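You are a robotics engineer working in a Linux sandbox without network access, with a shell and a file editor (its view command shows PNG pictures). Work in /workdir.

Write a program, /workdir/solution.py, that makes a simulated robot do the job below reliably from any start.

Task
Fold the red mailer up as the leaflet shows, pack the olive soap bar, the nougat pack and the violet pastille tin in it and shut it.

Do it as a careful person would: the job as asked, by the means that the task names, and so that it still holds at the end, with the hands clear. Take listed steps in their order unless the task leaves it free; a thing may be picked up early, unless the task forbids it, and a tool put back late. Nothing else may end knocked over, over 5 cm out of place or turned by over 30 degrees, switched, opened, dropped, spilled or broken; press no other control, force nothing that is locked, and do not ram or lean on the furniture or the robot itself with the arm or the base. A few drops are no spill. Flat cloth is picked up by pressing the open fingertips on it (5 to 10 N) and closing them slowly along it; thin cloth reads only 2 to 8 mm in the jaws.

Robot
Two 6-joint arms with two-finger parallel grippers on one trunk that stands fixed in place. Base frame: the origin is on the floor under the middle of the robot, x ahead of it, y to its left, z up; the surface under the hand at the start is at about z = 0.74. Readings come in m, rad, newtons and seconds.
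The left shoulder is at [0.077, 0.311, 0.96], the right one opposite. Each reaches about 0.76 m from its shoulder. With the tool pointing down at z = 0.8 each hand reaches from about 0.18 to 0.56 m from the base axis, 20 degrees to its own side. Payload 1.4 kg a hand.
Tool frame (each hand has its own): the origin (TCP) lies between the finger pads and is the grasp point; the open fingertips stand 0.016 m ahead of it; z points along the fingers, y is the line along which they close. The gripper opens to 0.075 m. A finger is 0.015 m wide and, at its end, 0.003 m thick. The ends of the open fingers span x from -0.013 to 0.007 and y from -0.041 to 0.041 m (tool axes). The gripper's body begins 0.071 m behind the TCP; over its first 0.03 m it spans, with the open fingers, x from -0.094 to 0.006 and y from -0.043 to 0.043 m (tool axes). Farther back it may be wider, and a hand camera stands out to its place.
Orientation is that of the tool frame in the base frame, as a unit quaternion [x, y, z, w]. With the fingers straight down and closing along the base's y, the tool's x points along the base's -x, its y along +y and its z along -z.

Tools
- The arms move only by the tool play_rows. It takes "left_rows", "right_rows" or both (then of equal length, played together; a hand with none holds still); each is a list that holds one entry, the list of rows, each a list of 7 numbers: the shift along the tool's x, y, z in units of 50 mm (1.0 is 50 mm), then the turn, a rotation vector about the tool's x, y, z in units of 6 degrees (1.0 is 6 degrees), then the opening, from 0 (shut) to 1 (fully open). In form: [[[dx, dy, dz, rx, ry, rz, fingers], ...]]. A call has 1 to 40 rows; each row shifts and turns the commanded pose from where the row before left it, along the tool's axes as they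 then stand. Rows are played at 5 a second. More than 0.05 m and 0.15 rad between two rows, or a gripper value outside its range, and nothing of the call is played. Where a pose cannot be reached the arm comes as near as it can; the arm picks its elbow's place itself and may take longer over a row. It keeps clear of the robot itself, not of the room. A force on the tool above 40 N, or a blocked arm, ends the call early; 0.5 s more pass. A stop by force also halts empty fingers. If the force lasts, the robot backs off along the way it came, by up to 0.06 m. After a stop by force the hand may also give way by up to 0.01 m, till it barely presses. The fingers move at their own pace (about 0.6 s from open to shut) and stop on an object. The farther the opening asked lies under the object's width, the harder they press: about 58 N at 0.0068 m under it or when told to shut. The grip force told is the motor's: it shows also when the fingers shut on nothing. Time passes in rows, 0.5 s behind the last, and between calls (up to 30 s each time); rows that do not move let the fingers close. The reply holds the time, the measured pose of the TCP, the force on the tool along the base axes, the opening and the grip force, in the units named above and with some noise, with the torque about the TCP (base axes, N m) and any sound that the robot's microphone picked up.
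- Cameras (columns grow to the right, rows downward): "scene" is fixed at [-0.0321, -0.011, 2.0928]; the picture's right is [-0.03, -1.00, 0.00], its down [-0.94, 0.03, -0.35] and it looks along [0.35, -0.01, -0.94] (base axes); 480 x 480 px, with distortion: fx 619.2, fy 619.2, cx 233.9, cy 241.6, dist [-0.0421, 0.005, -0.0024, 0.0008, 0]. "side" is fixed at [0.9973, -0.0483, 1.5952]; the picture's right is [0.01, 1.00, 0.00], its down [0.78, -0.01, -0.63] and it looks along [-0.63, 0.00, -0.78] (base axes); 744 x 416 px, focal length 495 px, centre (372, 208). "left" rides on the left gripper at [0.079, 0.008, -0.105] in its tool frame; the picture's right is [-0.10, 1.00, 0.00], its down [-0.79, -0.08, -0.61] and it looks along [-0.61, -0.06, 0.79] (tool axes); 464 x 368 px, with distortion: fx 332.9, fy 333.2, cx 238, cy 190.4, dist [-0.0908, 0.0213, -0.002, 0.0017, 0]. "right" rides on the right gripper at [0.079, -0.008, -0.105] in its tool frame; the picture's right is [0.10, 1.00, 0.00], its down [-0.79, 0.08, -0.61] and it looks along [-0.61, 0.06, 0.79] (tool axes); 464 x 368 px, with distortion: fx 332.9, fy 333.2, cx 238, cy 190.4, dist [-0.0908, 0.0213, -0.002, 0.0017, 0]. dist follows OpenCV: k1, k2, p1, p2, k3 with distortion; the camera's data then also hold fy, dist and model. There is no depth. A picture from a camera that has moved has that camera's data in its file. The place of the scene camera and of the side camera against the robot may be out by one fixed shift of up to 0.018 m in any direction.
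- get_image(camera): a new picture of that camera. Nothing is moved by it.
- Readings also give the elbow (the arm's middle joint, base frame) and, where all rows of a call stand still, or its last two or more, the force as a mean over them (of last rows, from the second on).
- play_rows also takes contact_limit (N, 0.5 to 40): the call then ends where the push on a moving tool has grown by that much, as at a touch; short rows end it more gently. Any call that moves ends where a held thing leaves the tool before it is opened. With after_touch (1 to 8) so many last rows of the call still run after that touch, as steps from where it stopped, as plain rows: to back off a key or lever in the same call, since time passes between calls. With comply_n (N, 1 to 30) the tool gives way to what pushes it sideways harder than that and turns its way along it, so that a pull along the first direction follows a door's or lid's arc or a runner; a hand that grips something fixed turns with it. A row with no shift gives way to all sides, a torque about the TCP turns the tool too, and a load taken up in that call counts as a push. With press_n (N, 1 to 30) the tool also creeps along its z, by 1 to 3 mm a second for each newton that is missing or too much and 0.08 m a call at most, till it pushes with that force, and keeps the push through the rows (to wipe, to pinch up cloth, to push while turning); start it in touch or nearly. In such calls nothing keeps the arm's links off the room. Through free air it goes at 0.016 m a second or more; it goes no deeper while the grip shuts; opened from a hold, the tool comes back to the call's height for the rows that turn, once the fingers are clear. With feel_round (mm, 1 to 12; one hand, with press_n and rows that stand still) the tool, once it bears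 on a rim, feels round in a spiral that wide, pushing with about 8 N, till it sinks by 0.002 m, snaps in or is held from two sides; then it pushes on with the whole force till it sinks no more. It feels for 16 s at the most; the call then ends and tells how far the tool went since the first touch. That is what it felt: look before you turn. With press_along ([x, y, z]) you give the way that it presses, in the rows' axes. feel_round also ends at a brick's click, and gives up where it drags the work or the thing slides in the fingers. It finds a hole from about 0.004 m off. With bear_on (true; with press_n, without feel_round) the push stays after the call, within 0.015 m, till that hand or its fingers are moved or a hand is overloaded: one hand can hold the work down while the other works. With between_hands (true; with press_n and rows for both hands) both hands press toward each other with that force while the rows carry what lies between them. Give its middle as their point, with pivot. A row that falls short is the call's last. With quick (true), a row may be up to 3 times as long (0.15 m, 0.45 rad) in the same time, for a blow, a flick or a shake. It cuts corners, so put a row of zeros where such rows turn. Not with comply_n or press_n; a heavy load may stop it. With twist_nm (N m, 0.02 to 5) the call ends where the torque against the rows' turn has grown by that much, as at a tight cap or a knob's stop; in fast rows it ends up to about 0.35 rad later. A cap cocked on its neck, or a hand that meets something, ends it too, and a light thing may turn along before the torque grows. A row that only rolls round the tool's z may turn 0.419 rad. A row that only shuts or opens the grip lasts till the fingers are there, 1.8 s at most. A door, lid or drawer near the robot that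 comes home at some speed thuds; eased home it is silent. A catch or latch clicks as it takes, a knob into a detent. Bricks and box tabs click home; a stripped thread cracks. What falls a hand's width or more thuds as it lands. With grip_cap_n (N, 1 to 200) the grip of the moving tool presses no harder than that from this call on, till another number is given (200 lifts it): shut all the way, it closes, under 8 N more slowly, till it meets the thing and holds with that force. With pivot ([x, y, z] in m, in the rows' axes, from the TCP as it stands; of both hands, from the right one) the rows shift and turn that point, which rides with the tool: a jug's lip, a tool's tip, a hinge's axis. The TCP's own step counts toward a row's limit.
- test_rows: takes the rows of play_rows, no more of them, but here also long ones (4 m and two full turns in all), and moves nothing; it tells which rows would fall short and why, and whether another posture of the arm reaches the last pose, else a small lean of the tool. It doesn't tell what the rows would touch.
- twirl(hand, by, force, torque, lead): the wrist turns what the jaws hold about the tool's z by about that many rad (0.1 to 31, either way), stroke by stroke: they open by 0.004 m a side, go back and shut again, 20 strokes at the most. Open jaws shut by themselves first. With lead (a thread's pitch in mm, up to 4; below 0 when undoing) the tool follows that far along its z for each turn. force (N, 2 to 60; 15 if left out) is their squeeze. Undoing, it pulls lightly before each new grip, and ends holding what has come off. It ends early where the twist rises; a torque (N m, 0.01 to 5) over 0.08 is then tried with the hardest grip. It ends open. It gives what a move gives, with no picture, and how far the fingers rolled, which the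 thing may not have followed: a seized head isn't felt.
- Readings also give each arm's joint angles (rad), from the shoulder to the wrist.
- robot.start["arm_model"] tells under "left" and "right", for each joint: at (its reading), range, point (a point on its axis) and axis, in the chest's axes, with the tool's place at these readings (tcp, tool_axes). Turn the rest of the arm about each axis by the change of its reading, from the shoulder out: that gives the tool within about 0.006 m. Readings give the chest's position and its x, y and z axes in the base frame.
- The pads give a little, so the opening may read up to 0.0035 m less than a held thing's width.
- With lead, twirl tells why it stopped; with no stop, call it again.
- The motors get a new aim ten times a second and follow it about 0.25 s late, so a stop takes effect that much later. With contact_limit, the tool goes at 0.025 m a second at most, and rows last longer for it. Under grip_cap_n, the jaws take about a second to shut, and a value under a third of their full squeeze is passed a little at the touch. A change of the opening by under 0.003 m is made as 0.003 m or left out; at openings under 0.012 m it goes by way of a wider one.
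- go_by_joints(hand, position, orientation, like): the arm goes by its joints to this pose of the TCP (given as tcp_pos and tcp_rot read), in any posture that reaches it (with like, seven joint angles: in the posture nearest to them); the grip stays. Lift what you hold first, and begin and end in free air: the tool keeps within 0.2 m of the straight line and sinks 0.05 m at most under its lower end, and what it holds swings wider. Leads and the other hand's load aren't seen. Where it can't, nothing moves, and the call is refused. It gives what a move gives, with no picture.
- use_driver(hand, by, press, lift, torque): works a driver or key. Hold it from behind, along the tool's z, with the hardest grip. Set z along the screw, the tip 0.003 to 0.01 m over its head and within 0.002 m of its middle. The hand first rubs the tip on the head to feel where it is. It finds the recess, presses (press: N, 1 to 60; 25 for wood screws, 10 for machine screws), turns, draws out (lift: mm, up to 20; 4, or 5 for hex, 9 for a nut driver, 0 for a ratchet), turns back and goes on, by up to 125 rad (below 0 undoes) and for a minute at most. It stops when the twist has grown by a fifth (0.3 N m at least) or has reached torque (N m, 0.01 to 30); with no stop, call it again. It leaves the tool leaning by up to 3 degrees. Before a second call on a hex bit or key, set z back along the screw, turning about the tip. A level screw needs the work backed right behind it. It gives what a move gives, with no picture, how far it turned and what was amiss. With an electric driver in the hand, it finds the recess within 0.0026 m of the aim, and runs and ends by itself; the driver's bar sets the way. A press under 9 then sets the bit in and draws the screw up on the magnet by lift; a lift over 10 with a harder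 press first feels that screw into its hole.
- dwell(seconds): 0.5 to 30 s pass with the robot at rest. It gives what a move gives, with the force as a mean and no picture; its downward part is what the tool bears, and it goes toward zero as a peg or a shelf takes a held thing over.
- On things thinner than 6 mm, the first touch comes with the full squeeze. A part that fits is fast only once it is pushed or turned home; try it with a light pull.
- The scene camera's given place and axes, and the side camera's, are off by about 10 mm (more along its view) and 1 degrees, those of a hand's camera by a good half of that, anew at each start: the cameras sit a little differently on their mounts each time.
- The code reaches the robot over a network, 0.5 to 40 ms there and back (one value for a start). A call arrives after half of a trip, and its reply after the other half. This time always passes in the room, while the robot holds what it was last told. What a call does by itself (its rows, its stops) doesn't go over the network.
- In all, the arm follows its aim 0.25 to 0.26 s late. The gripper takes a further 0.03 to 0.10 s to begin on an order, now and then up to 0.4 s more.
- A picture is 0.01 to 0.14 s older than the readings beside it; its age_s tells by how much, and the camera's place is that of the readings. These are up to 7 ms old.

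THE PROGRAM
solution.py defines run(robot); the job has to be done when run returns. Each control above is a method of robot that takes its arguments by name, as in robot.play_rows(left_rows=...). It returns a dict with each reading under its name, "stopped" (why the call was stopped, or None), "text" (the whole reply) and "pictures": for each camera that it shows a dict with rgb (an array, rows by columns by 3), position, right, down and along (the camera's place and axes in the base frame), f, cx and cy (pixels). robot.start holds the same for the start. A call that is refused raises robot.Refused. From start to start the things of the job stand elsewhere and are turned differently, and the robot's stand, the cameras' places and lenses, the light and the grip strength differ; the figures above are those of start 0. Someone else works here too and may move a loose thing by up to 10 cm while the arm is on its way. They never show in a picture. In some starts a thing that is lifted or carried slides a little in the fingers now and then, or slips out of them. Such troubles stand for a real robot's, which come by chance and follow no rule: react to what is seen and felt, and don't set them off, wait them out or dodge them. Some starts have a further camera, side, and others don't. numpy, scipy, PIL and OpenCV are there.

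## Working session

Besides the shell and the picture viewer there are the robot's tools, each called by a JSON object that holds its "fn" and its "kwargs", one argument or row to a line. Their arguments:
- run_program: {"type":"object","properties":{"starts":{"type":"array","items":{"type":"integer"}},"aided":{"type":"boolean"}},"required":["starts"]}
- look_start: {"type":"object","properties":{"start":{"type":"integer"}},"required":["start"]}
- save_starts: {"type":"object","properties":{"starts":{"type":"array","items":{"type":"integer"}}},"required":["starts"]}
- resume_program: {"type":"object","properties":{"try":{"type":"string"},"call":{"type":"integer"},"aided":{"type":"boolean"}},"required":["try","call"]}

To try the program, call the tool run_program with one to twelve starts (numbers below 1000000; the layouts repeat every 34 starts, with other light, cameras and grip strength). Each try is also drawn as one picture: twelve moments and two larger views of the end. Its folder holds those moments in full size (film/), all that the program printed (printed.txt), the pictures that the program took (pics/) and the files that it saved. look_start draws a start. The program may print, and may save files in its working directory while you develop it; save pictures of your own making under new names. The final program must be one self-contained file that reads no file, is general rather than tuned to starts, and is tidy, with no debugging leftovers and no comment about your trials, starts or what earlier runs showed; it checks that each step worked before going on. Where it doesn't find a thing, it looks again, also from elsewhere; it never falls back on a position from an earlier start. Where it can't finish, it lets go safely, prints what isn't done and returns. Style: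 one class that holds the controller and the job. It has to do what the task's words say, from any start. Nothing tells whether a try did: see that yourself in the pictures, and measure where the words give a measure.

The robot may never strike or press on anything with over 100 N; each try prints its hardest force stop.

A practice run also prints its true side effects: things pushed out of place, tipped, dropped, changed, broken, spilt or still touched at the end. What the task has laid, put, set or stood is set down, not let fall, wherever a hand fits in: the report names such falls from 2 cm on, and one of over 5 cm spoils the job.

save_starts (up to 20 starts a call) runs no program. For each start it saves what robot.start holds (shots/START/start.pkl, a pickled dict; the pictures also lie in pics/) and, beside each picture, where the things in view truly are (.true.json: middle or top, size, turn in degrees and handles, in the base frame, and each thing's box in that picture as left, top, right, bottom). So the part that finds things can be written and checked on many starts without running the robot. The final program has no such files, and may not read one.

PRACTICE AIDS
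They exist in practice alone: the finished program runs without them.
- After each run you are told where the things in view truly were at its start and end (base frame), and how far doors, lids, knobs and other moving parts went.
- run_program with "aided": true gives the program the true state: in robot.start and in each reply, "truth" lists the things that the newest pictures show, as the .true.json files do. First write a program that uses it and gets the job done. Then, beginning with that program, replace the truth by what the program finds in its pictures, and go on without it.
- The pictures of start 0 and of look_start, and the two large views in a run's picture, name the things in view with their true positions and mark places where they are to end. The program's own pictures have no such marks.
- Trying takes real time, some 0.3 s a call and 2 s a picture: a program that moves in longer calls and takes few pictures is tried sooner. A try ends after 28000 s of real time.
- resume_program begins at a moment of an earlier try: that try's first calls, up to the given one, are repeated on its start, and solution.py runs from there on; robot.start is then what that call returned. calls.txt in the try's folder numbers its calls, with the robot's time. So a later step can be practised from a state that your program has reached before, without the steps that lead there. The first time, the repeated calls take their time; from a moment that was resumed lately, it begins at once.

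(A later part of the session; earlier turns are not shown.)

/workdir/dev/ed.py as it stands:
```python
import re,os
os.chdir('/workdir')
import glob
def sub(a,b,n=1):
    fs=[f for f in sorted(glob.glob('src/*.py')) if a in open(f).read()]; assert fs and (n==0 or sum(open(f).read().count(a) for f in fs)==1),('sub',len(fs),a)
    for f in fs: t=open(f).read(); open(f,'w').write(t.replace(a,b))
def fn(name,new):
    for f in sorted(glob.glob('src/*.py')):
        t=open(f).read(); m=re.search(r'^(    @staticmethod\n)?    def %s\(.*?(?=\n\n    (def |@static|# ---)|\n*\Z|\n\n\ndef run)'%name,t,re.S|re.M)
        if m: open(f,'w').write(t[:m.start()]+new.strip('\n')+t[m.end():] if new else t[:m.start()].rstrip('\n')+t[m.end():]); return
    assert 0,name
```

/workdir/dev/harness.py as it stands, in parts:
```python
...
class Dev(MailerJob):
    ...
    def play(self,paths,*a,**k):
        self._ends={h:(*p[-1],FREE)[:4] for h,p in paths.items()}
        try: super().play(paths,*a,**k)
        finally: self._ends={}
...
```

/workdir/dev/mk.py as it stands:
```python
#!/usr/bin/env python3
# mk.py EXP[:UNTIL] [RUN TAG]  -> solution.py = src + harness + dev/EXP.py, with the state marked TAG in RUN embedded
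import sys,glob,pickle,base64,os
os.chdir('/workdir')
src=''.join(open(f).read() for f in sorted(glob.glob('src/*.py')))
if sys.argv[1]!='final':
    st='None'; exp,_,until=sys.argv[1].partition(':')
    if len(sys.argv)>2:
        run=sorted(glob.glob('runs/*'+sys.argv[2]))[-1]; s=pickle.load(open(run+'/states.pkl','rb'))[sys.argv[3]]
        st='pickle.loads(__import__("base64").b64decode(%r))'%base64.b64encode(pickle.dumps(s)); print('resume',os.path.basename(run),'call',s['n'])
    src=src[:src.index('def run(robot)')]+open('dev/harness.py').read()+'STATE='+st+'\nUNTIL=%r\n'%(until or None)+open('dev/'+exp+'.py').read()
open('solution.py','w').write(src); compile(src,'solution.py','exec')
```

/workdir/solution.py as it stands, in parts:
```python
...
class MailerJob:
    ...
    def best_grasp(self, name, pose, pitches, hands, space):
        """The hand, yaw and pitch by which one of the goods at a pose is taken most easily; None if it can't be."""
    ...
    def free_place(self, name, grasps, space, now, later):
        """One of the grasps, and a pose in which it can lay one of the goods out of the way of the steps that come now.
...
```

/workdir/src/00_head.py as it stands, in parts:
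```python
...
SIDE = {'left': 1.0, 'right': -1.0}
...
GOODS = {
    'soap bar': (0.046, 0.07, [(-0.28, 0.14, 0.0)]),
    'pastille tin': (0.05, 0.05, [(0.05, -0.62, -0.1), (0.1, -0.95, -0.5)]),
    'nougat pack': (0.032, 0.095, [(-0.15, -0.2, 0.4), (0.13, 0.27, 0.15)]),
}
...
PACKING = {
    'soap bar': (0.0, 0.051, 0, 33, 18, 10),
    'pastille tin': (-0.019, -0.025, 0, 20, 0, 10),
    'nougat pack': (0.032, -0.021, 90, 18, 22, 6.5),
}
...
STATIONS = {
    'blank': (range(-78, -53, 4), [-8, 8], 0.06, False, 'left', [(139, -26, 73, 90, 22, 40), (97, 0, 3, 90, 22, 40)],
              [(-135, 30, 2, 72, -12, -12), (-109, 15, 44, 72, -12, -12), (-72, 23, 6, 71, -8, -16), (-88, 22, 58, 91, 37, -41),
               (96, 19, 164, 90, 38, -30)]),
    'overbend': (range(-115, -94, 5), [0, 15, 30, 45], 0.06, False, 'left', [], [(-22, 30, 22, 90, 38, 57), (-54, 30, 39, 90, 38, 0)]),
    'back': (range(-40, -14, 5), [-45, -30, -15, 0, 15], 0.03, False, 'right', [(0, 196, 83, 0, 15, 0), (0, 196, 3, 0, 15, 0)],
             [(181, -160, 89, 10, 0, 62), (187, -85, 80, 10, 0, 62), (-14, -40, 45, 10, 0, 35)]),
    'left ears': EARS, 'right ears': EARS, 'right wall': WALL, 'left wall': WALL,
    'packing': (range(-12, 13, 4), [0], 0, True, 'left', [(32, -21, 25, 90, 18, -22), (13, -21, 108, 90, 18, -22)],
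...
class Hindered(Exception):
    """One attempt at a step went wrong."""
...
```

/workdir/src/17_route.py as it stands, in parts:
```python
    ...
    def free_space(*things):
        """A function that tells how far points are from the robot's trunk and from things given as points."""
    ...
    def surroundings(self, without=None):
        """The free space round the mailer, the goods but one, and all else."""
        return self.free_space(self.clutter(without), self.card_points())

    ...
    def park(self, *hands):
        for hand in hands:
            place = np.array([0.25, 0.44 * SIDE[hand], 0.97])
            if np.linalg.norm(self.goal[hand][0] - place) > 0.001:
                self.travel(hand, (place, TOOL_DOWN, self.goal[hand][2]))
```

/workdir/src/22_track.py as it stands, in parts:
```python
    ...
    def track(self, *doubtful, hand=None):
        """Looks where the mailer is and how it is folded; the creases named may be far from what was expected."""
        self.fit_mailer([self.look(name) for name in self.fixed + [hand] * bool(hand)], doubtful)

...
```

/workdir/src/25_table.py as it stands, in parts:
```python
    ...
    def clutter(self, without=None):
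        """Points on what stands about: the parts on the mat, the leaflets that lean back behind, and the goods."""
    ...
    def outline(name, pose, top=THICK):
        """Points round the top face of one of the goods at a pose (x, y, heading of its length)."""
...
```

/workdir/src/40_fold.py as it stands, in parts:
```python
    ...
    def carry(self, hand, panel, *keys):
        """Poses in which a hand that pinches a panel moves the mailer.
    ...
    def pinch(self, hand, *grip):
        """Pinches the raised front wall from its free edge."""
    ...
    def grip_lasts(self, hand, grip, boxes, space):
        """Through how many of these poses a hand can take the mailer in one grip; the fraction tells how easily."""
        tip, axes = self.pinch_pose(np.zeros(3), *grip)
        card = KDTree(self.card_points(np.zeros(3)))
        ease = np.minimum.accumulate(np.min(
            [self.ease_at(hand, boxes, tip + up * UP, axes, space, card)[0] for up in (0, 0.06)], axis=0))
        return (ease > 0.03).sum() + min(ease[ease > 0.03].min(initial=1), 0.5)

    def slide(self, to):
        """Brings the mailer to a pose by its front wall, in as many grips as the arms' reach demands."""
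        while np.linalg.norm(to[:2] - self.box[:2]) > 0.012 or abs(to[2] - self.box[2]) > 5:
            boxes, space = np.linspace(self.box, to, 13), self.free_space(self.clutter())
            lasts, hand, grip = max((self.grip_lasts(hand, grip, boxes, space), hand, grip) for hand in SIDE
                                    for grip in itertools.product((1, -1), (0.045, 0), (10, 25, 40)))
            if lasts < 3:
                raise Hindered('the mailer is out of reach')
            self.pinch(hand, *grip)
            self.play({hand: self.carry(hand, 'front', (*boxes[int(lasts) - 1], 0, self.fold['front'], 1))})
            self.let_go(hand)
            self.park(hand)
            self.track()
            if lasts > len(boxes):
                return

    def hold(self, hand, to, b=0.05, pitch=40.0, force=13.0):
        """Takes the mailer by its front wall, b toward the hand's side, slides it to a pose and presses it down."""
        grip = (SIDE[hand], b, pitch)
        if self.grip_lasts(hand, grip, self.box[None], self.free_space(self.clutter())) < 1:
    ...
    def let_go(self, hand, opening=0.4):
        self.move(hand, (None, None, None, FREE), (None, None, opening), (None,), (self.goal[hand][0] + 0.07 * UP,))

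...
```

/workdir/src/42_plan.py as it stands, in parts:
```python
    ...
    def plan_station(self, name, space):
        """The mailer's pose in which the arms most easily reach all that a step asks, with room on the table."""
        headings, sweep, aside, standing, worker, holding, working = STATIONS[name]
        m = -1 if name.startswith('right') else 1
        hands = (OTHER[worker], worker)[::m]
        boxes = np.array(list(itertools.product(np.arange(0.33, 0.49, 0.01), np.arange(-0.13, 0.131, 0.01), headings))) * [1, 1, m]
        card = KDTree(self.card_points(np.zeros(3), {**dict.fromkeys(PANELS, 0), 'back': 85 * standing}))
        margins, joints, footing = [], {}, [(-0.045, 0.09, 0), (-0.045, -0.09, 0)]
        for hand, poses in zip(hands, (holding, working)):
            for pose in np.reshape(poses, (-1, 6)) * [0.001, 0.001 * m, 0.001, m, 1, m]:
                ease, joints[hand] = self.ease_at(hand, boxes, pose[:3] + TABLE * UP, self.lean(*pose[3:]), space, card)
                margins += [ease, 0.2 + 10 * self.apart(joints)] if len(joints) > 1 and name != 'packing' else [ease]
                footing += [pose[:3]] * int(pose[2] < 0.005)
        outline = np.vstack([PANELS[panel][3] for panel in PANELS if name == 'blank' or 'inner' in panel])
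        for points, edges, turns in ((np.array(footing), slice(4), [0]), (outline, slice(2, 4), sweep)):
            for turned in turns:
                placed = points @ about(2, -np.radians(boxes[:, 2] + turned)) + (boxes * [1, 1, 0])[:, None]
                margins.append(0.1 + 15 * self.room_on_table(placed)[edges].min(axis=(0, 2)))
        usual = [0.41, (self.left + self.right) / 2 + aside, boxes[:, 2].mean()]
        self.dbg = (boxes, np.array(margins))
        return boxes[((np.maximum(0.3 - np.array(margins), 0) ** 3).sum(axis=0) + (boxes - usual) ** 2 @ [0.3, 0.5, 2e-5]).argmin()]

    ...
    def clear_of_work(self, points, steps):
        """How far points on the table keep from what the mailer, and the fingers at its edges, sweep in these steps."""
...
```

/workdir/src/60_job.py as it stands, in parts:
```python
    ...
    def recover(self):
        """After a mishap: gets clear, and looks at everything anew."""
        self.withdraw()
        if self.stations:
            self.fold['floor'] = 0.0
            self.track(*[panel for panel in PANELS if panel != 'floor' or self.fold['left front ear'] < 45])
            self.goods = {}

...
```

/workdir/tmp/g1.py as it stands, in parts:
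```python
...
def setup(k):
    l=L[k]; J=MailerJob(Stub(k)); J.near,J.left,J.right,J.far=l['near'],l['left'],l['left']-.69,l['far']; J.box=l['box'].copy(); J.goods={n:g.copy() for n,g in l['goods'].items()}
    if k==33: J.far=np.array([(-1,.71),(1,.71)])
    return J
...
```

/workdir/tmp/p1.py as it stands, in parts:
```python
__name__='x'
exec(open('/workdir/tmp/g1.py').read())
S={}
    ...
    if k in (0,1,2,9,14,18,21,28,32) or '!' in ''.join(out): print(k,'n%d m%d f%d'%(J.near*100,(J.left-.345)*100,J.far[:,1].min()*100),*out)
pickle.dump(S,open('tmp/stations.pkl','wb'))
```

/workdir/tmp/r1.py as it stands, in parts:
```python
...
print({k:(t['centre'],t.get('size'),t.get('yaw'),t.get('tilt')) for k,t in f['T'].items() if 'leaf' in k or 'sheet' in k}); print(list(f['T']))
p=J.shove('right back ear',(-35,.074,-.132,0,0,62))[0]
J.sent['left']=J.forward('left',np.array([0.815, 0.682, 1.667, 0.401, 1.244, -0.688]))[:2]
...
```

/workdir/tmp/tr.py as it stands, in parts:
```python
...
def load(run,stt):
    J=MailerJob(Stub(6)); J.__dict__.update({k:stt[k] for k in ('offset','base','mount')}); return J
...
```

```bash
cd /workdir && cat > tmp/e.py <<'EOF'
exec(open('dev/ed.py').read())
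sub("        self.dbg = (boxes, np.array(margins))\n","")
fn('slide','''    def slide(self, to):
        """Brings the mailer to a pose by its front wall, in as many grips as the arms' reach demands."""
        for _ in range(4):
            if np.linalg.norm(to[:2] - self.box[:2]) < 0.012 and abs(to[2] - self.box[2]) < 5:
                return
            boxes, space = np.linspace(self.box, to, 13), self.free_space(self.clutter())
            lasts, hand, grip = max((self.grip_lasts(hand, grip, boxes, space), hand, grip) for hand in SIDE
                                    for grip in itertools.product((1, -1), (0.045, 0), (10, 25, 40)))
            if lasts < 3:
                break
            self.pinch(hand, *grip)
            self.play({hand: self.carry(hand, 'front', (*boxes[int(lasts) - 1], 0, self.fold['front'], 1))})
            self.let_go(hand)
            self.park(hand)
            self.track()
            if lasts > len(boxes):
                return
        raise Hindered('the mailer is out of reach')
''')
EOF
python3 tmp/e.py; sed -n '/def slide/,/def hold/p' src/40_fold.py | head -24; cat dev/harness.py; cat src/30_cal.py | tail -60
cat > tmp/g2.py <<'EOF'
__name__='x'
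exec(open('/workdir/tmp/g1.py').read())
SS=pickle.load(open('tmp/stations.pkl','rb'))
order=list(STATIONS); tot=0
import sys
for k in list(L)[int(sys.argv[1])::2]:
    J=setup(k); J.stations=SS[k]; out=[]
    for i,now in enumerate([('blank','overbend','back'),('left ears',),('right ears',),('right wall',),('left wall',)]):
        later=order[order.index(now[0]):order.index('packing')]
        for rep in range(2):
          for n in GOODS:
            g=J.goods[n]
            if J.clear_of_work(J.outline(n,g),now).min()<.002:
                sp=J.surroundings(n); G=[b for p in (15,30,42,0) for b in [J.best_grasp(n,g,[p],SIDE,sp)] if b]; tot+=1
                try: gr,J.goods[n]=J.free_place(n,G or [('left' if g[1]>0 else 'right',0,15)],sp,now,later); out.append(str(i)+n[0]+('' if G else '!')+('' if gr[0][0]==('r' if n[0]=='n' else 'l') else 'X')+'(%.0f,%.0f)'%tuple(J.goods[n][:2]*100))
                except Hindered: out.append(str(i)+n[0]+'NONE')
        J.box=J.stations[now[-1]]; J.fold.update(front=90,back=85)
        if i>=3:
            s=now[0].split()[0]; J.fold.update({s+' outer':90,s+' top':90,s+' inner':90})
        if i==1: J.fold.update({'left front ear':85,'left back ear':85})
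        if i==2: J.fold.update({'right front ear':85,'right back ear':85})
    J.box=J.stations['packing']
    for n in GOODS:
        if not J.best_grasp(n,J.goods[n],[PACKING[n][3]],SIDE,J.surroundings(n)): out.append('P'+n[0]+('' if J.best_grasp(n,J.goods[n],[15,30,42,0],SIDE,J.surroundings(n)) else '!'))
    print(k,*out,end=' | ')
print(tot)
EOF
(time python3 tmp/g2.py 0) > tmp/o0.txt 2>&1 & (python3 tmp/g2.py 1) > tmp/o1.txt 2>&1; wait; cat tmp/o0.txt tmp/o1.txt
```

```text
    def slide(self, to):
        """Brings the mailer to a pose by its front wall, in as many grips as the arms' reach demands."""
        for _ in range(4):
            if np.linalg.norm(to[:2] - self.box[:2]) < 0.012 and abs(to[2] - self.box[2]) < 5:
                return
            boxes, space = np.linspace(self.box, to, 13), self.free_space(self.clutter())
            lasts, hand, grip = max((self.grip_lasts(hand, grip, boxes, space), hand, grip) for hand in SIDE
                                    for grip in itertools.product((1, -1), (0.045, 0), (10, 25, 40)))
            if lasts < 3:
                break
            self.pinch(hand, *grip)
            self.play({hand: self.carry(hand, 'front', (*boxes[int(lasts) - 1], 0, self.fold['front'], 1))})
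            self.let_go(hand)
            self.park(hand)
            self.track()
            if lasts > len(boxes):
                return
        raise Hindered('the mailer is out of reach')

    def hold(self, hand, to, b=0.05, pitch=40.0, force=13.0):


# ======================= dev harness =======================
import pickle, time, os, traceback, builtins
def f3(a): return '['+' '.join('%.4g'%(round(float(x),4)) for x in np.ravel(a))+']'
ABBR={'front wall':'front','back wall':'back','tuck flap':'flap','lid':'lid','olive soap bar':'soap bar','violet pastille tin':'pastille tin'}
for _s in SIDE:
    for _a,_b in (('front ear','front ear'),('back ear','back ear'),('outer wall','outer'),('wall top','top'),('inner wall','inner'),('lid wing','wing')): ABBR[_s+' '+_a]=_s+' '+_b
SHORT={n:(''.join(w[0] for w in n.split()).upper() if ' ' in n else n) for n in PANELS}
class Abort(Exception): pass
class Counting:
    def __init__(s,robot,job,n0): s.r=robot; s.n=n0; s.start=robot.start; s.job=job
    def __getattr__(s,k):
        f=getattr(s.r,k)
        if k=='Refused': return f
        def g(**kw):
            s.n+=1; return f(**kw)
        return g
class Dev(MailerJob):
    until=None; max_mishaps=3; spy=()
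    def __init__(self,robot,state=None):
        global print
        self.logf=open('log.txt','w'); self.T={}; self.age={}; self.states={}; self.views=[]; self.fits=[]; self.shown={}; self.nstep=0; self.mishaps=0
        super().__init__(Counting(robot,self,0))
        if state: self.__dict__.update(state['d']); self.robot.n=state['n']; self.mishaps=0; self.nstep-=1
        self.take(robot.start); print=lambda *a:(builtins.print(*a),self.log('!!',*[str(x)[:170] for x in a]))
    def log(self,*a):
        self.logf.write('#%d '%self.robot.n+' '.join(f3(x) if isinstance(x,(np.ndarray,list)) else '%.4g'%x if isinstance(x,float) else str(x) for x in a)+'\n'); self.logf.flush()
    def take(self,r):
        open('texts.txt','a').write('#%d %s\n%s\n'%(self.robot.n,[k for k in r if not k.startswith(('left','right'))],r.get('text','')[:1500]))
        super().take(r)
        if r.get('pictures'):
            for t in r.get('truth') or []:
                n=t['name'].replace('red mailer ',''); n=ABBR.get(n,n); self.T[n]=t; self.age[n]=self.robot.n
        if r.get('heard'): self.log('~ SOUND',r['heard'])
        if r.get('stopped') or 'out of reach' in r.get('text',''): self.log('~ STOP',(r.get('stopped') or '')[:110],re.findall(r'(\w+) hand out of reach.*?\((row.*?)\)',r['text']).__str__())
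        if 'left_tcp_pos' in r and hasattr(self,'goal'):
            for h in SIDE:
                open('trace.txt','a').write('#%d %s at %s err %s F %s cmdF %s w %.1f\n'%(self.robot.n,h[0],f3(np.round(self.local(self.pose(h)[0])*1000)),f3(np.round(turn('z',-self.box[2])@(self.pose(h)[0]-self._goal(h)[0])*1000)),f3(np.round(turn('z',-self.box[2])@self.force(h))),f3(np.round(turn('z',-self.box[2])@self._goal(h)[3])),self.width(h)*1000)) if self.pose(h)[0][2]<.96 or abs(self.pose(h)[0][1])<.4 else 0
        return r
    def _goal(self,h): return getattr(self,'_ends',{}).get(h,self.goal[h])
    def play(self,paths,*a,**k):
        self._ends={h:(*p[-1],FREE)[:4] for h,p in paths.items()}
        try: super().play(paths,*a,**k)
        finally: self._ends={}
    def command(self,hand,tip,axes,force):
        j,m=self.motor_joints(hand,tip,axes)
        if m<0 and self.robot.n!=getattr(self,'_un',0): self._un=self.robot.n; self.log('~ UNREACH',hand,tip,m,j)
        return super().command(hand,tip,axes,force)
    def look(self,name):
        v=super().look(name); v['n']=self.robot.n
        self.views.append(dict(n=self.robot.n,name=name,pic={k:v[k] for k in v if k not in('light','red_green','red','ground','colour','hidden')},T=dict(self.T),age=dict(self.age))); return v
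    def true_box(self):
        m=self.T['red mailer']; return np.array([*m['centre'][:2],wrap(m['yaw']+90)])
    def fit_mailer(self,views,doubtful,*a,**k):
        before=(self.box.copy(),dict(self.fold)); r=super().fit_mailer(views,doubtful,*a,**k); n0=min(v['n'] for v in views)
        self.fits.append(dict(views=[v['n'] for v in views],doubtful=doubtful,before=before,after=(self.box.copy(),dict(self.fold)),T=dict(self.T),age=dict(self.age)))
        out=[]
        if 'red mailer' in self.T:
            e=self.box-self.true_box(); d=self.box-before[0]; m=self.T['red mailer']
            out.append('e(%.0f %.0f %.0f)'%(e[0]*1e3,e[1]*1e3,wrap(e[2]))*int(max(abs(e[0]+.002),abs(e[1]))>.0025 or abs(wrap(e[2]))>1.5)+' tilt%g'%m['tilt']*int(m['tilt']>1))
            for k in PANELS:
                t=self.T.get(k,{}).get('now'); fresh=self.age.get(k,0)>=n0
                if t is None or k=='floor': continue
                if fresh and (abs(t-self.shown.get(k,0))>3.5 or abs(t-self.fold[k])>9): out.append('%s=%.0f'%(SHORT[k],t)+('/%.0f'%self.fold[k])*int(abs(t-self.fold[k])>3.5)); self.shown[k]=t
                elif not fresh and k in doubtful and len(doubtful)<6: out.append('%s=?/%.0f'%(SHORT[k],self.fold[k]))
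        else: d=self.box-before[0]; out+=['%s/%.0f'%(SHORT[k],self.fold[k]) for k in doubtful if abs(self.fold[k])>5]
        self.log('= B(%.0f %.0f %.0f)'%(self.box[0]*1e3,self.box[1]*1e3,wrap(self.box[2])),'d(%.0f %.0f %.0f)'%(d[0]*1e3,d[1]*1e3,wrap(d[2]))*int(max(abs(d[:2]))>.005 or abs(wrap(d[2]))>3),*filter(None,out)); return r
    def spot(self,name,views,*a,**k):
        p=super().spot(name,views,*a,**k); t=self.T.get(name)
        if p is None: self.log('o',name[:4],'unseen',''.join(v['name'][0] for v in views))
        elif t:
            e=(p[:2]-t['centre'][:2])*1e3; ey=wrap(p[2]-t['yaw']-90,180)*('tin' not in name); inbox=np.abs(self.local(np.array(t['centre']))[:2]).max()<.09
            if max(abs(e))>(9 if len(views)>1 else 4) or abs(ey)>8 or inbox: self.log('o',name[:4],''.join(v['name'][0] for v in views),'e(%.0f %.0f %.0f)'%(*e,ey),*(['in',np.round(self.local(np.array(t['centre']))*1e3),'%.0f'%wrap(t['yaw']+90-self.box[2],180),'t%g'%t['tilt']]*int(inbox)))
        return p
    def mark(self,tag):
        self.states[tag]=pickle.loads(pickle.dumps(dict(n=self.robot.n,d={k:v for k,v in self.__dict__.items() if k not in('robot','logf','states','views','fits','reading','rim','until','max_mishaps','spy')})))
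        pickle.dump(self.states,open('states.pkl','wb'))
    def next_step(self):
        s=super().next_step(); self.nstep+=1; self.mark(str(self.nstep)); self.save()
        what=s and (s[1] and (self.make_room(s[1]) or s) or s)[0]; self.log('>',self.nstep,(what or 'END').replace('the ',''))
        if self.until and what and re.search(self.until,what): raise Abort('until')
        return s
    def recover(self):
        self.mishaps+=1
        for c in self.fixed: self.look(c)
        if self.mishaps>self.max_mishaps: raise Abort('mishaps')
        super().recover()
    def save(self): pickle.dump(self.views,open('views.pkl','wb')); pickle.dump(self.fits,open('fits.pkl','wb'))
    def local(self,p): return turn('z',-self.box[2])@(p-self.at(0,0,0))
    def st(self,tag,h):
        p,R=self.pose(h); self.log(tag,h[0],'at',np.round(self.local(p)*1000,1),'err',np.round(turn('z',-self.box[2])@(p-self.goal[h][0])*1000,1),'F',np.round(turn('z',-self.box[2])@self.force(h),0),'w',self.width(h)*1000)
    def see(self,tag='',*cams):
        n=self.robot.n
        for c in cams or ('side',): self.look(c)
        m=self.T.get('red mailer')
        if m: self.log('  see',tag,'M',np.round(self.local(np.array(m['centre']))*1e3),'%.0f'%wrap(m['yaw']+90-self.box[2]),'t%g'%m['tilt'],*['%s=%.0f'%(SHORT[k],t['now']) for k,t in self.T.items() if k in SHORT and self.age[k]>n and abs(t['now']-self.shown.get(k,0))>2 and self.shown.update({k:t['now']}) is None])
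def run(robot):
    J=Dev(robot,STATE); t0=time.time()
    try: experiment(J)
    except Abort as e: J.log('ABORT',e)
    except Exception: J.log(traceback.format_exc()[-700:])
    J.log('clock',J.reading.get('clock'),'real %.0f cpu %.0f'%(time.time()-t0,time.process_time())); J.save()
            return np.concatenate(found)

        x = least_squares(lambda x: np.r_[errors(x), x / slack], np.zeros(len(slack)), x_scale=slack).x
        x = least_squares(lambda x: np.r_[3 * self.robust(errors(x) / 3), x / slack], x, x_scale=slack).x
        misfit = np.sqrt(np.mean(errors(x) ** 2))
        for hand in SIDE:
            self.goal[hand] = (*self.true_pose(hand, self.inverse(hand, *self.sent[hand])[0]), *self.goal[hand][2:])
        return misfit

    def shot(self, view, rough):
        """A hand's view of the blank with the camera's pose against it, or None where too little of it shows."""
        if rough:
            seen, _ = self.find_blank([view])
            if abs(wrap(seen[2] - self.box[2])) < 15:
                back = turn('z', self.box[2] - seen[2])
                view['place'] = self.at(0, 0, 0) + back @ (view['place'] - [seen[0], seen[1], TABLE])
                view['axes'] = back @ view['axes']
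        information = self.fit_camera(view, (30, 20, 12, 6, 3, 3), (0.015, 0.06))
        if view['matched'] < 60 or view['missed'] > 0.25 * view['matched']:
            return None
        heading = turn('z', self.box[2])
        both = np.kron(np.eye(2), heading)
        spread = both.T @ np.linalg.inv(information + np.eye(6)) @ both + np.diag([0.0007] * 3 + [0.002] * 3) ** 2
        return (view, (heading.T @ (view['place'] - self.at(0, 0, 0)), heading.T @ view['axes']),
                np.linalg.cholesky(np.linalg.inv(spread)).T)

    def calibrate(self):
        """Finds the blank, and on its known outline the true pose of both arms and of every camera."""
        stated = dict(self.mount)
        self.park(*SIDE)
        fixed = [self.look(name) for name in self.fixed]
        self.box, _ = self.find_blank(fixed)
        shots, tips, close = [], [], []
        for hand in SIDE:
            views = []
            for pose in self.viewpoints(hand, 6):
                self.travel(hand, pose)
                views.append(self.look(hand))
                shot = self.shot(views[-1], rough=not any(done[0]['name'] == hand for done in shots))
                if shot:
                    shots.append(shot)
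                    self.solve_calibration(shots, stated, tips)
            tips += [(views[0], *tip) for tip in self.fingertips(views)]
            close += views
            self.park(hand)
        misfit = self.solve_calibration(shots, stated, tips)
        for view in fixed:
            self.fit_camera(view, (20, 12, 6, 3, 3), (0.012, 0.015))
            self.mount[view['name']] = (view['place'], view['axes'])
        if misfit > 3 or any(sum(shot[0]['name'] == hand for shot in shots) < 3 for hand in SIDE):
            self.mount = stated
            raise Hindered('the cameras do not agree on the blank')
        for view in close:
            self.place_camera(view)
        for view in fixed + close:
            view['hidden'] = self.robot_mask(view)
        self.survey(fixed + close)
        space = self.free_space(self.clutter())
        self.stations = {name: self.plan_station(name, space) for name in STATIONS}

0 0p(49,26) | 2 0s!(59,19) 0p(28,21) 0n(49,-36) | 4 0s!(60,34) 0p(43,35) 0n(55,-22) | 6 0s(56,24) 2p(47,26) | 8 0s(67,28) 0n(57,-24) | 10 0s(50,31) 0p(61,28) 4n(32,-25) | 12 0p(31,16) 1s(59,19) | 14 0sX(68,-37) 0p(58,20) 0n(35,-38) | 16 0s(54,29) | 18 0p(42,36) Ps! Pn | 20 0s(56,29) 4n(58,-27) | 22 2p(51,25) Ps! | 24 0p(57,20) 2s(29,18) | 26 0s(60,18) 0n(56,-34) 2p(29,19) | 28 0s!(57,20) 1p(41,20) 2p(58,9) | 30 0p(56,20) 1s(64,11) | 32 2p(51,14) 3p(60,-1) Pp | 36

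real	0m39.121s
user	0m35.428s
sys	0m1.390s
1 0s(58,35) 0p(44,37) | 3 0s(59,19) Pp | 5 0s(43,37) 2p(54,26) | 7 0s(43,31) | 9 0s(60,33) 0n(56,-22) 3p(48,35) | 11 0s(61,23) 0p(52,26) | 13 0s(56,31) 0p(28,32) 4n(58,-26) | 15 0n(54,-29) | 17 0s(45,32) 1p(34,30) Pn! | 19 0s(60,18) | 21 1n(40,-38) 2s(60,18) | 23 0s(56,35) 0p(35,35) Pn! | 25 0s(51,25) 0n(52,-30) | 27 0p(61,25) Ps! Pn | 29 2s(59,19) 4n(37,-36) | 31 0n(52,-27) 2s(51,28) | 33 0s(35,30) 0p(45,30) 0n(42,-29) Ps | 32
```

```bash
cd /workdir && python3 dev/mk.py full
```

```text
(no output)
```

{"fn": "run_program", "kwargs": {
  "starts": [6,2,15,18],
  "aided": true
}}

```text
start 6: the program ran to its end; ended at 838 s after 435 calls; force stops 0; side effects: none; picture: runs/070_start6/film.png
truly, at the start (base frame, m): red mailer middle [0.417, -0.08, 0.741], turned -90.0 degrees; olive soap bar middle [0.566, 0.16, 0.748], turned -23.0 degrees; red mailer inside top [0.421, -0.08, 0.743], turned -90.0 degrees; nougat pack middle [0.536, -0.344, 0.748], turned -64.0 degrees; violet pastille tin middle [0.382, 0.238, 0.748], turned -32.0 degrees; red mailer right front ear middle [0.333, -0.194, 0.741], turned to -0.0 degrees (shut 90.0, open 0.0); red mailer front wall middle [0.332, -0.08, 0.741], turned to 0.0 degrees (shut 90.0, open 0.0); red mailer left front ear middle [0.333, 0.034, 0.741], turned to -0.0 degrees (shut 90.0, open 0.0); red mailer right outer wall middle [0.417, -0.205, 0.741], turned to -0.0 degrees (shut 90.0, open 0.0); red mailer right wall top middle [0.417, -0.24, 0.741], turned to 0.0 degrees (shut 90.0, open 0.0); red mailer left wall top middle [0.417, 0.08, 0.741], turned to 0.0 degrees (shut 90.0, open 0.0); red mailer left inner wall middle [0.417,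 0.114, 0.741], turned to 0.0 degrees (shut 90.0, open 0.0); red mailer left outer wall middle [0.417, 0.045, 0.741], turned to -0.0 degrees (shut 90.0, open 0.0); red mailer right inner wall middle [0.417, -0.274, 0.741], turned to 0.0 degrees (shut 90.0, open 0.0); red mailer right back ear middle [0.501, -0.194, 0.741], turned to 0.0 degrees (shut 90.0, open 0.0); red mailer back wall middle [0.503, -0.08, 0.741], turned to -0.0 degrees (shut 90.0, open 0.0)
truly, at the end (base frame, m): red mailer middle [0.378, -0.012, 0.741], turned -97.0 degrees; olive soap bar middle [0.377, 0.047, 0.751], turned -98.0 degrees; red mailer inside top [0.382, -0.013, 0.743], turned -97.0 degrees; nougat pack middle [0.536, -0.344, 0.748], turned -64.0 degrees; violet pastille tin middle [0.292, 0.246, 0.749], turned -77.0 degrees; red mailer right lid wing middle [0.419, -0.123, 0.857], turned to 1.3 degrees (shut 90.0, open 0.0); red mailer right wall top middle [0.367, -0.102, 0.804], turned to 92.8 degrees (shut 90.0, open 0.0); red mailer right outer wall middle [0.366, -0.105, 0.773], turned to 89.6 degrees (shut 90.0, open 0.0); red mailer right inner wall middle [0.367, -0.098, 0.773], turned to 86.5 degrees (shut 90.0, open 0.0); large tower leg middle [0.497, -0.431, 0.773], turned 180.0 degrees; tower arch middle [0.42, -0.435, 0.762], turned -90.0 degrees; red mailer lid middle [0.432, -0.019, 0.857], turned to 0.4 degrees (shut 90.0, open 0.0); tower arch middle [0.368, -0.435, 0.762], turned -90.0 degrees; large tower leg middle [0.57, -0.441, 0.773], turned 0.0 degrees; red mailer tuck flap middle [0.433, -0.019, 0.937], turned to 0.0 degrees (shut 90.0, open 0.0); red mailer back wall middle [0.432, -0.019, 0.773], turned to 89.4 degrees (shut 90.0, open 0.0)
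truly, parts that move: red mailer right front ear turns from 90 (shut) to 0 (open) degrees: -0 at the start, -16.1 to 137.3 on the way, 89.5 at the end; red mailer front wall turns from 90 (shut) to 0 (open) degrees: 0 at the start, -3.4 to 143.9 on the way, 89.8 at the end; red mailer left front ear turns from 90 (shut) to 0 (open) degrees: -0 at the start, -16.1 to 136.2 on the way, 89.5 at the end; red mailer right outer wall turns from 90 (shut) to 0 (open) degrees: -0 at the start, -0 to 90.4 on the way, 89.6 at the end; red mailer right wall top turns from 90 (shut) to 0 (open) degrees: 0 at the start, 0 to 94.1 on the way, 92.8 at the end; red mailer left wall top turns from 90 (shut) to 0 (open) degrees: 0 at the start, -0.1 to 98.2 on the way, 84.1 at the end; red mailer left inner wall turns from 90 (shut) to 0 (open) degrees: 0 at the start, 0 to 119.8 on the way, 95.8 at the end; red mailer left outer wall turns from 90 (shut) to 0 (open) degrees: -0 at the start, -0 to 90.4 on the way, 89.6 at the end
While packing the soap bar: the soap bar is not in the box
While packing the soap bar: the soap bar is nowhere to be seen
While packing the soap bar: the soap bar is nowhere to be seen
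While packing the soap bar: the soap bar is nowhere to be seen

start 2: the program ran to its end; ended at 789 s after 412 calls; force stops 1, the hardest at 40 N; side effects: gift mailer front is still touched; picture: runs/070_start2/film.png
truly, at the start (base frame, m): red mailer middle [0.31, -0.009, 0.741], turned -108.0 degrees; olive soap bar middle [0.616, 0.095, 0.748], turned 0.0 degrees; red mailer inside top [0.313, -0.01, 0.743], turned -108.0 degrees; nougat pack middle [0.494, -0.346, 0.748], turned 44.0 degrees; violet pastille tin middle [0.473, 0.099, 0.748], turned -156.0 degrees; red mailer right outer wall middle [0.271, -0.128, 0.741], turned to -0.0 degrees (shut 90.0, open 0.0); red mailer right back ear middle [0.354, -0.143, 0.741], turned to 0.0 degrees (shut 90.0, open 0.0); red mailer right wall top middle [0.26, -0.161, 0.741], turned to 0.0 degrees (shut 90.0, open 0.0); red mailer right inner wall middle [0.25, -0.193, 0.741], turned to 0.0 degrees (shut 90.0, open 0.0); red mailer right front ear middle [0.194, -0.091, 0.741], turned to -0.0 degrees (shut 90.0, open 0.0); red mailer back wall middle [0.391, -0.035, 0.741], turned to -0.0 degrees (shut 90.0, open 0.0); red mailer right lid wing middle [0.438, -0.161, 0.741], turned to 0.0 degrees (shut 90.0, open 0.0); red mailer front wall middle [0.229, 0.018, 0.741], turned to 0.0 degrees (shut 90.0, open 0.0); red mailer lid middle [0.471, -0.061, 0.741], turned to -0.0 degrees (shut 90.0, open 0.0); red mailer left back ear middle [0.425, 0.073, 0.741], turned to 0.0 degrees (shut 90.0, open 0.0); red mailer tuck flap middle [0.547, -0.086, 0.741], turned to -0.0 degrees (shut 90.0, open 0.0)
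truly, at the end (base frame, m): red mailer middle [0.452, -0.036, 0.742], turned -106.0 degrees; olive soap bar middle [0.632, 0.153, 0.748], turned 64.0 degrees; nougat pack middle [0.484, -0.358, 0.748], turned 110.0 degrees; violet pastille tin middle [0.556, 0.211, 0.749], turned -161.0 degrees; red mailer left front ear middle [0.448, 0.069, 0.772], turned to 64.0 degrees (shut 90.0, open 0.0); red mailer front wall middle [0.4, -0.021, 0.773], turned to 89.2 degrees (shut 90.0, open 0.0); red mailer right inner wall middle [0.41, -0.181, 0.787], turned to 56.5 degrees (shut 90.0, open 0.0); red mailer left outer wall middle [0.487, 0.084, 0.742], turned to 0.3 degrees (shut 90.0, open 0.0); red mailer left back ear middle [0.515, 0.044, 0.776], turned to 79.4 degrees (shut 90.0, open 0.0); red mailer right wall top middle [0.408, -0.188, 0.755], turned to 41.1 degrees (shut 90.0, open 0.0); red mailer right lid wing middle [0.499, -0.159, 0.854], turned to 1.3 degrees (shut 90.0, open 0.0); red mailer left wall top middle [0.496, 0.117, 0.742], turned to 0.1 degrees (shut 90.0, open 0.0); red mailer right front ear middle [0.394, -0.122, 0.772], turned to 68.1 degrees (shut 90.0, open 0.0); red mailer back wall middle [0.511, -0.053, 0.772], turned to 77.1 degrees (shut 90.0, open 0.0); red mailer right outer wall middle [0.417, -0.156, 0.747], turned to 9.7 degrees (shut 90.0, open 0.0); red mailer right back ear middle [0.462, -0.137, 0.776], turned to 79.5 degrees (shut 90.0, open 0.0)
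truly, parts that move: red mailer right outer wall turns from 90 (shut) to 0 (open) degrees: -0 at the start, -0 to 90.4 on the way, 9.7 at the end; red mailer right back ear turns from 90 (shut) to 0 (open) degrees: 0 at the start, -17.4 to 134.9 on the way, 79.5 at the end; red mailer right wall top turns from 90 (shut) to 0 (open) degrees: 0 at the start, -0.1 to 85.8 on the way, 41.1 at the end; red mailer right inner wall turns from 90 (shut) to 0 (open) degrees: 0 at the start, 0 to 119.1 on the way, 56.5 at the end; red mailer right front ear turns from 90 (shut) to 0 (open) degrees: -0 at the start, -13.7 to 137.1 on the way, 68.1 at the end; red mailer back wall turns from 90 (shut) to 0 (open) degrees: -0 at the start, -0 to 144 on the way, 77.1 at the end; red mailer right lid wing turns from 90 (shut) to 0 (open) degrees: 0 at the start, 0 to 1.5 on the way, 1.3 at the end; red mailer front wall turns from 90 (shut) to 0 (open) degrees: 0 at the start, -1.8 to 143 on the way, 89.2 at the end
While locking the right wall: the right side panel slid off the finger
While locking the right wall: the front wall is not in the jaws
While locking the right wall: the right side panel slid off the finger
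While locking the right wall: the right side panel slid off the finger

start 15: the program ran to its end; ended at 767 s after 378 calls; force stops 0; side effects: gift mailer front is still touched; picture: runs/070_start15/film.png
truly, at the start (base frame, m): red mailer middle [0.355, -0.054, 0.741], turned -61.0 degrees; olive soap bar middle [0.279, 0.228, 0.748], turned 19.0 degrees; red mailer inside top [0.358, -0.052, 0.743], turned -61.0 degrees; nougat pack middle [0.569, -0.164, 0.748], turned -170.0 degrees; violet pastille tin middle [0.601, 0.228, 0.748], turned 90.0 degrees; red mailer front wall middle [0.28, -0.095, 0.741], turned to 0.0 degrees (shut 90.0, open 0.0); red mailer right front ear middle [0.336, -0.194, 0.741], turned to -0.0 degrees (shut 90.0, open 0.0); red mailer right outer wall middle [0.415, -0.164, 0.741], turned to -0.0 degrees (shut 90.0, open 0.0); red mailer back wall middle [0.43, -0.013, 0.741], turned to -0.0 degrees (shut 90.0, open 0.0); red mailer left front ear middle [0.227, 0.005, 0.741], turned to -0.0 degrees (shut 90.0, open 0.0); red mailer right wall top middle [0.432, -0.194, 0.741], turned to 0.0 degrees (shut 90.0, open 0.0); red mailer left outer wall middle [0.295, 0.055, 0.741], turned to -0.0 degrees (shut 90.0, open 0.0); red mailer right back ear middle [0.483, -0.113, 0.741], turned to 0.0 degrees (shut 90.0, open 0.0); red mailer left inner wall middle [0.262, 0.116, 0.741], turned to 0.0 degrees (shut 90.0, open 0.0); red mailer left wall top middle [0.278, 0.086, 0.741], turned to 0.0 degrees (shut 90.0, open 0.0); red mailer right inner wall middle [0.448, -0.224, 0.741], turned to 0.0 degrees (shut 90.0, open 0.0)
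truly, at the end (base frame, m): red mailer middle [0.418, 0.045, 0.742], turned -97.0 degrees; olive soap bar middle [0.279, 0.228, 0.748], turned 19.0 degrees; red mailer inside top [0.422, 0.045, 0.743], turned -97.0 degrees; nougat pack middle [0.49, -0.317, 0.748], turned 91.0 degrees; violet pastille tin middle [0.601, 0.228, 0.748], turned 90.0 degrees; red mailer left front ear middle [0.398, 0.148, 0.772], turned to 64.8 degrees (shut 90.0, open 0.0); red mailer front wall middle [0.364, 0.052, 0.773], turned to 89.9 degrees (shut 90.0, open 0.0); red mailer right inner wall middle [0.4, -0.094, 0.795], turned to 59.8 degrees (shut 90.0, open 0.0); red mailer left outer wall middle [0.434, 0.169, 0.742], turned to 0.0 degrees (shut 90.0, open 0.0); red mailer left back ear middle [0.468, 0.133, 0.776], turned to 81.7 degrees (shut 90.0, open 0.0); red mailer right wall top middle [0.398, -0.108, 0.765], turned to 40.9 degrees (shut 90.0, open 0.0); red mailer right lid wing middle [0.485, -0.07, 0.854], turned to 1.3 degrees (shut 90.0, open 0.0); red mailer left wall top middle [0.438, 0.204, 0.742], turned to -0.1 degrees (shut 90.0, open 0.0); red mailer back wall middle [0.479, 0.037, 0.772], turned to 75.9 degrees (shut 90.0, open 0.0); red mailer right outer wall middle [0.402, -0.077, 0.752], turned to 19.3 degrees (shut 90.0, open 0.0); red mailer right front ear middle [0.375, -0.044, 0.772], turned to 80.2 degrees (shut 90.0, open 0.0)
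truly, parts that move: red mailer front wall turns from 90 (shut) to 0 (open) degrees: 0 at the start, -0.4 to 145.4 on the way, 89.9 at the end; red mailer right front ear turns from 90 (shut) to 0 (open) degrees: -0 at the start, -20.1 to 135.5 on the way, 80.2 at the end; red mailer right outer wall turns from 90 (shut) to 0 (open) degrees: -0 at the start, -0 to 90.4 on the way, 19.3 at the end; red mailer back wall turns from 90 (shut) to 0 (open) degrees: -0 at the start, -0 to 144 on the way, 75.9 at the end; red mailer left front ear turns from 90 (shut) to 0 (open) degrees: -0 at the start, -20.1 to 136.1 on the way, 64.8 at the end; red mailer right wall top turns from 90 (shut) to 0 (open) degrees: 0 at the start, 0 to 83 on the way, 40.9 at the end; red mailer left outer wall turns from 90 (shut) to 0 (open) degrees: -0 at the start, -0 to 5 on the way, 0 at the end; red mailer right back ear turns from 90 (shut) to 0 (open) degrees: 0 at the start, -17.3 to 134.9 on the way, 79.4 at the end
While locking the right wall: the right side panel slid off the finger
While locking the right wall: the right side panel slid off the finger
While locking the right wall: the mailer is no longer where it was
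While locking the right wall: the right side panel slid off the finger

start 18: the program ran to its end; ended at 694 s after 366 calls; force stops 0; side effects: none; picture: runs/070_start18/film.png
truly, at the start (base frame, m): red mailer middle [0.465, 0.078, 0.741], turned -95.0 degrees; olive soap bar middle [0.739, 0.255, 0.748], turned -54.0 degrees; red mailer inside top [0.469, 0.078, 0.743], turned -95.0 degrees; nougat pack middle [0.687, -0.244, 0.748], turned -126.0 degrees; violet pastille tin middle [0.607, 0.303, 0.748], turned 111.0 degrees; red mailer right front ear middle [0.371, -0.027, 0.741], turned to -0.0 degrees (shut 90.0, open 0.0); red mailer left front ear middle [0.392, 0.199, 0.741], turned to -0.0 degrees (shut 90.0, open 0.0); red mailer left inner wall middle [0.483, 0.272, 0.741], turned to 0.0 degrees (shut 90.0, open 0.0); red mailer left wall top middle [0.48, 0.238, 0.741], turned to 0.0 degrees (shut 90.0, open 0.0); red mailer right inner wall middle [0.448, -0.115, 0.741], turned to 0.0 degrees (shut 90.0, open 0.0); red mailer right wall top middle [0.451, -0.081, 0.741], turned to 0.0 degrees (shut 90.0, open 0.0); red mailer left outer wall middle [0.477, 0.203, 0.741], turned to -0.0 degrees (shut 90.0, open 0.0); red mailer right outer wall middle [0.454, -0.046, 0.741], turned to -0.0 degrees (shut 90.0, open 0.0); red mailer front wall middle [0.38, 0.086, 0.741], turned to -0.0 degrees (shut 90.0, open 0.0); red mailer left back ear middle [0.559, 0.184, 0.741], turned to 0.0 degrees (shut 90.0, open 0.0); red mailer right back ear middle [0.539, -0.043, 0.741], turned to 0.0 degrees (shut 90.0, open 0.0)
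truly, at the end (base frame, m): red mailer middle [0.452, 0.055, 0.741], turned -90.0 degrees; olive soap bar middle [0.739, 0.255, 0.748], turned -54.0 degrees; red mailer inside top [0.456, 0.055, 0.743], turned -90.0 degrees; nougat pack middle [0.687, -0.244, 0.748], turned -126.0 degrees; violet pastille tin middle [0.597, 0.352, 0.749], turned 106.0 degrees; small tower leg middle [0.449, -0.446, 0.766], turned 0.0 degrees; small tower leg middle [0.455, -0.383, 0.766], turned 90.0 degrees; small tower leg middle [0.449, -0.503, 0.766], turned -90.0 degrees; small tower leg middle [0.449, -0.314, 0.766], turned -90.0 degrees; tower arch middle [0.518, -0.42, 0.762], turned -90.0 degrees; narrow tower shaft middle [0.49, -0.56, 0.761], turned -90.0 degrees; tower arch middle [0.518, -0.335, 0.762], turned -90.0 degrees; red mailer left wall top middle [0.452, 0.145, 0.804], turned to 91.6 degrees (shut 90.0, open 0.0); tower arch middle [0.57, -0.42, 0.762], turned -90.0 degrees; red mailer left lid wing middle [0.508, 0.16, 0.857], turned to 0.2 degrees (shut 90.0, open 0.0); red mailer left front ear middle [0.422, 0.145, 0.772], turned to 89.5 degrees (shut 90.0, open 0.0)
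truly, parts that move: red mailer right front ear turns from 90 (shut) to 0 (open) degrees: -0 at the start, -21.5 to 136.3 on the way, 89.5 at the end; red mailer left front ear turns from 90 (shut) to 0 (open) degrees: -0 at the start, -21.5 to 140.3 on the way, 89.5 at the end; red mailer left inner wall turns from 90 (shut) to 0 (open) degrees: 0 at the start, 0 to 118.3 on the way, 87.7 at the end; red mailer left wall top turns from 90 (shut) to 0 (open) degrees: 0 at the start, -0.2 to 98.2 on the way, 91.6 at the end; red mailer right inner wall turns from 90 (shut) to 0 (open) degrees: 0 at the start, 0 to 119.3 on the way, 89.4 at the end; red mailer right wall top turns from 90 (shut) to 0 (open) degrees: 0 at the start, -0.1 to 95.8 on the way, 90 at the end; red mailer left outer wall turns from 90 (shut) to 0 (open) degrees: -0 at the start, -0 to 90.4 on the way, 89.6 at the end; red mailer right outer wall turns from 90 (shut) to 0 (open) degrees: -0 at the start, -2.1 to 90.4 on the way, 89.6 at the end
While locking the left wall: the front wall is not in the jaws
While locking the left wall: the front wall is not in the jaws
While locking the left wall: the front wall is not in the jaws
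While packing the soap bar: the soap bar is out of reach
```

```bash
cd /workdir; dev/lg 070 6 | cut -c1-170; dev/lg 070 2 | cut -c1-170
```

```text
== 070_start6
#36 5 moving soap bar aside
#58 6 turning blank | = B(397 5 -55) d(-9 -20 20)
#67 7 turning blank | = B(403 9 -61) d(-11 -3 9)
#77 8 raising front wall | = B(402 9 -61) | = B(413 1 -76) d(3 -9 -1) front=?/84 back=?/39
#105 9 raising back wall | = B(413 1 -76) front=85 back=39 LFE=-4 RFE=-4 | = B(407 -14 -30) d(-3 6 -0) | = B(407 -15 -30) | = B(405 -14 -31) back=?/85
#132 10 folding left ears | = B(406 -14 -30) back=85 LBE=-9/-2 | = B(402 -38 -1) front=89 back=81 RBE=-9/0 | = B(402 -38 -0) front=85 back=76 LFE=80 LBE=84/88
#159 11 moving pastille tin aside
#178 12 folding right ears | = B(402 -38 -0) | = B(412 5 -0) | = B(412 8 -0) RFE=81 RBE=79/83
#204 13 locking right wall | = B(412 9 -0) | = B(416 67 -8) | = B(417 67 -8) RFE=85 RO=49 | = B(419 67 -9) back=84 RFE=90/85 RBE=90/83 RO=90 RT=77/90 RI=102/90 | ~ SOUND 
#251 14 locking left wall | = B(418 65 -9) back=88 RT=93/99 RI=86 | = B(439 -17 8) front=90 | = B(440 -17 7) LO=48 | = B(442 -17 7) LFE=90/85 LBE=90/85 LO=90 LT=69/89 LI=
#302 15 locking left wall | = B(442 -17 8) LT=70/93 | = B(441 -17 8) LI=109/92 | = B(438 -18 8) LT=76/90 LI=103/90 | ~ SOUND click, click | = B(438 -19 8) LO=?/88 LT=?/91
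#333 16 packing soap bar | = B(438 -19 8) LT=84/93 LI=95 | = B(378 -11 -8) d(8 -1 -0) | = B(378 -10 -8) | = B(377 -12 -7) | o soap unseen ssl
#370 !! While packing the soap bar: the soap bar is not in the box | = B(377 -12 -7) 
#376 17 packing soap bar | o soap unseen ss | o soap unseen l | o soap unseen l | o soap unseen l | o soap unseen r | o soap unseen r | o soap unseen r
#391 !! While packing the soap bar: the soap bar is nowhere to be seen | = B(379 -13 -6) e(1 -1 1)
#397 18 packing soap bar | o soap unseen ss | o soap unseen l | o soap unseen l | o soap unseen l | o soap unseen r | o soap unseen r | o soap unseen r
#412 !! While packing the soap bar: the soap bar is nowhere to be seen | = B(379 -13 -6) e(1 -1 1)
#418 19 packing soap bar | o soap unseen ss | o soap unseen l | o soap unseen l | o soap unseen l | o soap unseen r | o soap unseen r | o soap unseen r
#433 !! While packing the soap bar: the soap bar is nowhere to be seen | ABORT mishaps | clock 838 real 1214 cpu 85
== 070_start2
#36 5 moving soap bar aside | o soap l e(-5 4 3)
#57 6 moving pastille tin aside
#81 7 moving nougat pack aside
#99 8 turning blank | = B(394 -37 -63) d(-34 12 17)
#107 9 raising front wall | = B(394 -38 -63) | = B(415 -40 -75) d(5 -10 0) front=?/85 back=?/39
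#133 10 raising back wall | = B(415 -40 -75) front=84 back=39 | = B(407 -69 -31) | = B(407 -69 -31) | = B(405 -68 -31) back=?/84
#162 11 folding left ears | = B(405 -68 -31) back=84 LBE=-6/-1 | = B(411 -98 -1) front=89 back=80 RBE=-6/-1 | = B(411 -98 -0) front=85 back=75 LFE=80 LBE=80/85
#189 12 folding right ears | = B(411 -98 -1) | = B(421 -14 -8) front=89 | = B(420 -14 -8) front=85 RFE=81 RBE=80
#217 13 locking right wall | = B(421 -14 -8) | = B(447 -40 -16) front=90 | = B(447 -40 -16) RFE=86 RO=49 | = B(449 -39 -16) front=85 back=83 RFE=82/86 RO=51/90 RT=46/90 R
#265 14 locking right wall | = B(449 -40 -16) RI=66/77 | = B(451 -42 -16) front=89 RI=66/77 | = B(452 -41 -16) front=85 RO=23/91 RT=37/90 RI=54/90 | = B(412 -81 -23) d(-3
#301 15 locking right wall | = B(413 -82 -23) front=81 RFE=65/86 | = B(450 -48 -17) d(-0 -8 -1) e(-3 -5 0) front=89 RFE=65/87 | = B(450 -48 -17) e(-3 -5 0) RFE=66/86 RO=1
#321 !! While locking the right wall: the right side panel slid off the finger | = B(418 -4 -24) d(-32 45 -7)
#335 19 locking right wall | = B(425 -9 -25) d(7 -5 -1) tilt8 front=81 back=78/70 LFE=64
#341 !! While locking the right wall: the front wall is not in the jaws | = B(434 -15 -29) d(16 -11 -5)
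#355 23 locking right wall | = B(434 -15 -29) | = B(450 -38 -16) front=89 | = B(451 -37 -16) RT=41/7 RI=56/90
#374 !! While locking the right wall: the right side panel slid off the finger | ~ STOP stopped in row 1 (left hand): the force on the tool passed its limit at 40 N (the 
#390 27 locking right wall | = B(444 -30 -16) front=83 | = B(450 -37 -16) front=89 | = B(450 -37 -16) RT=41/8 RI=56/88
#410 !! While locking the right wall: the right side panel slid off the finger | ABORT mishaps | clock 787.1 real 1167 cpu 78
```

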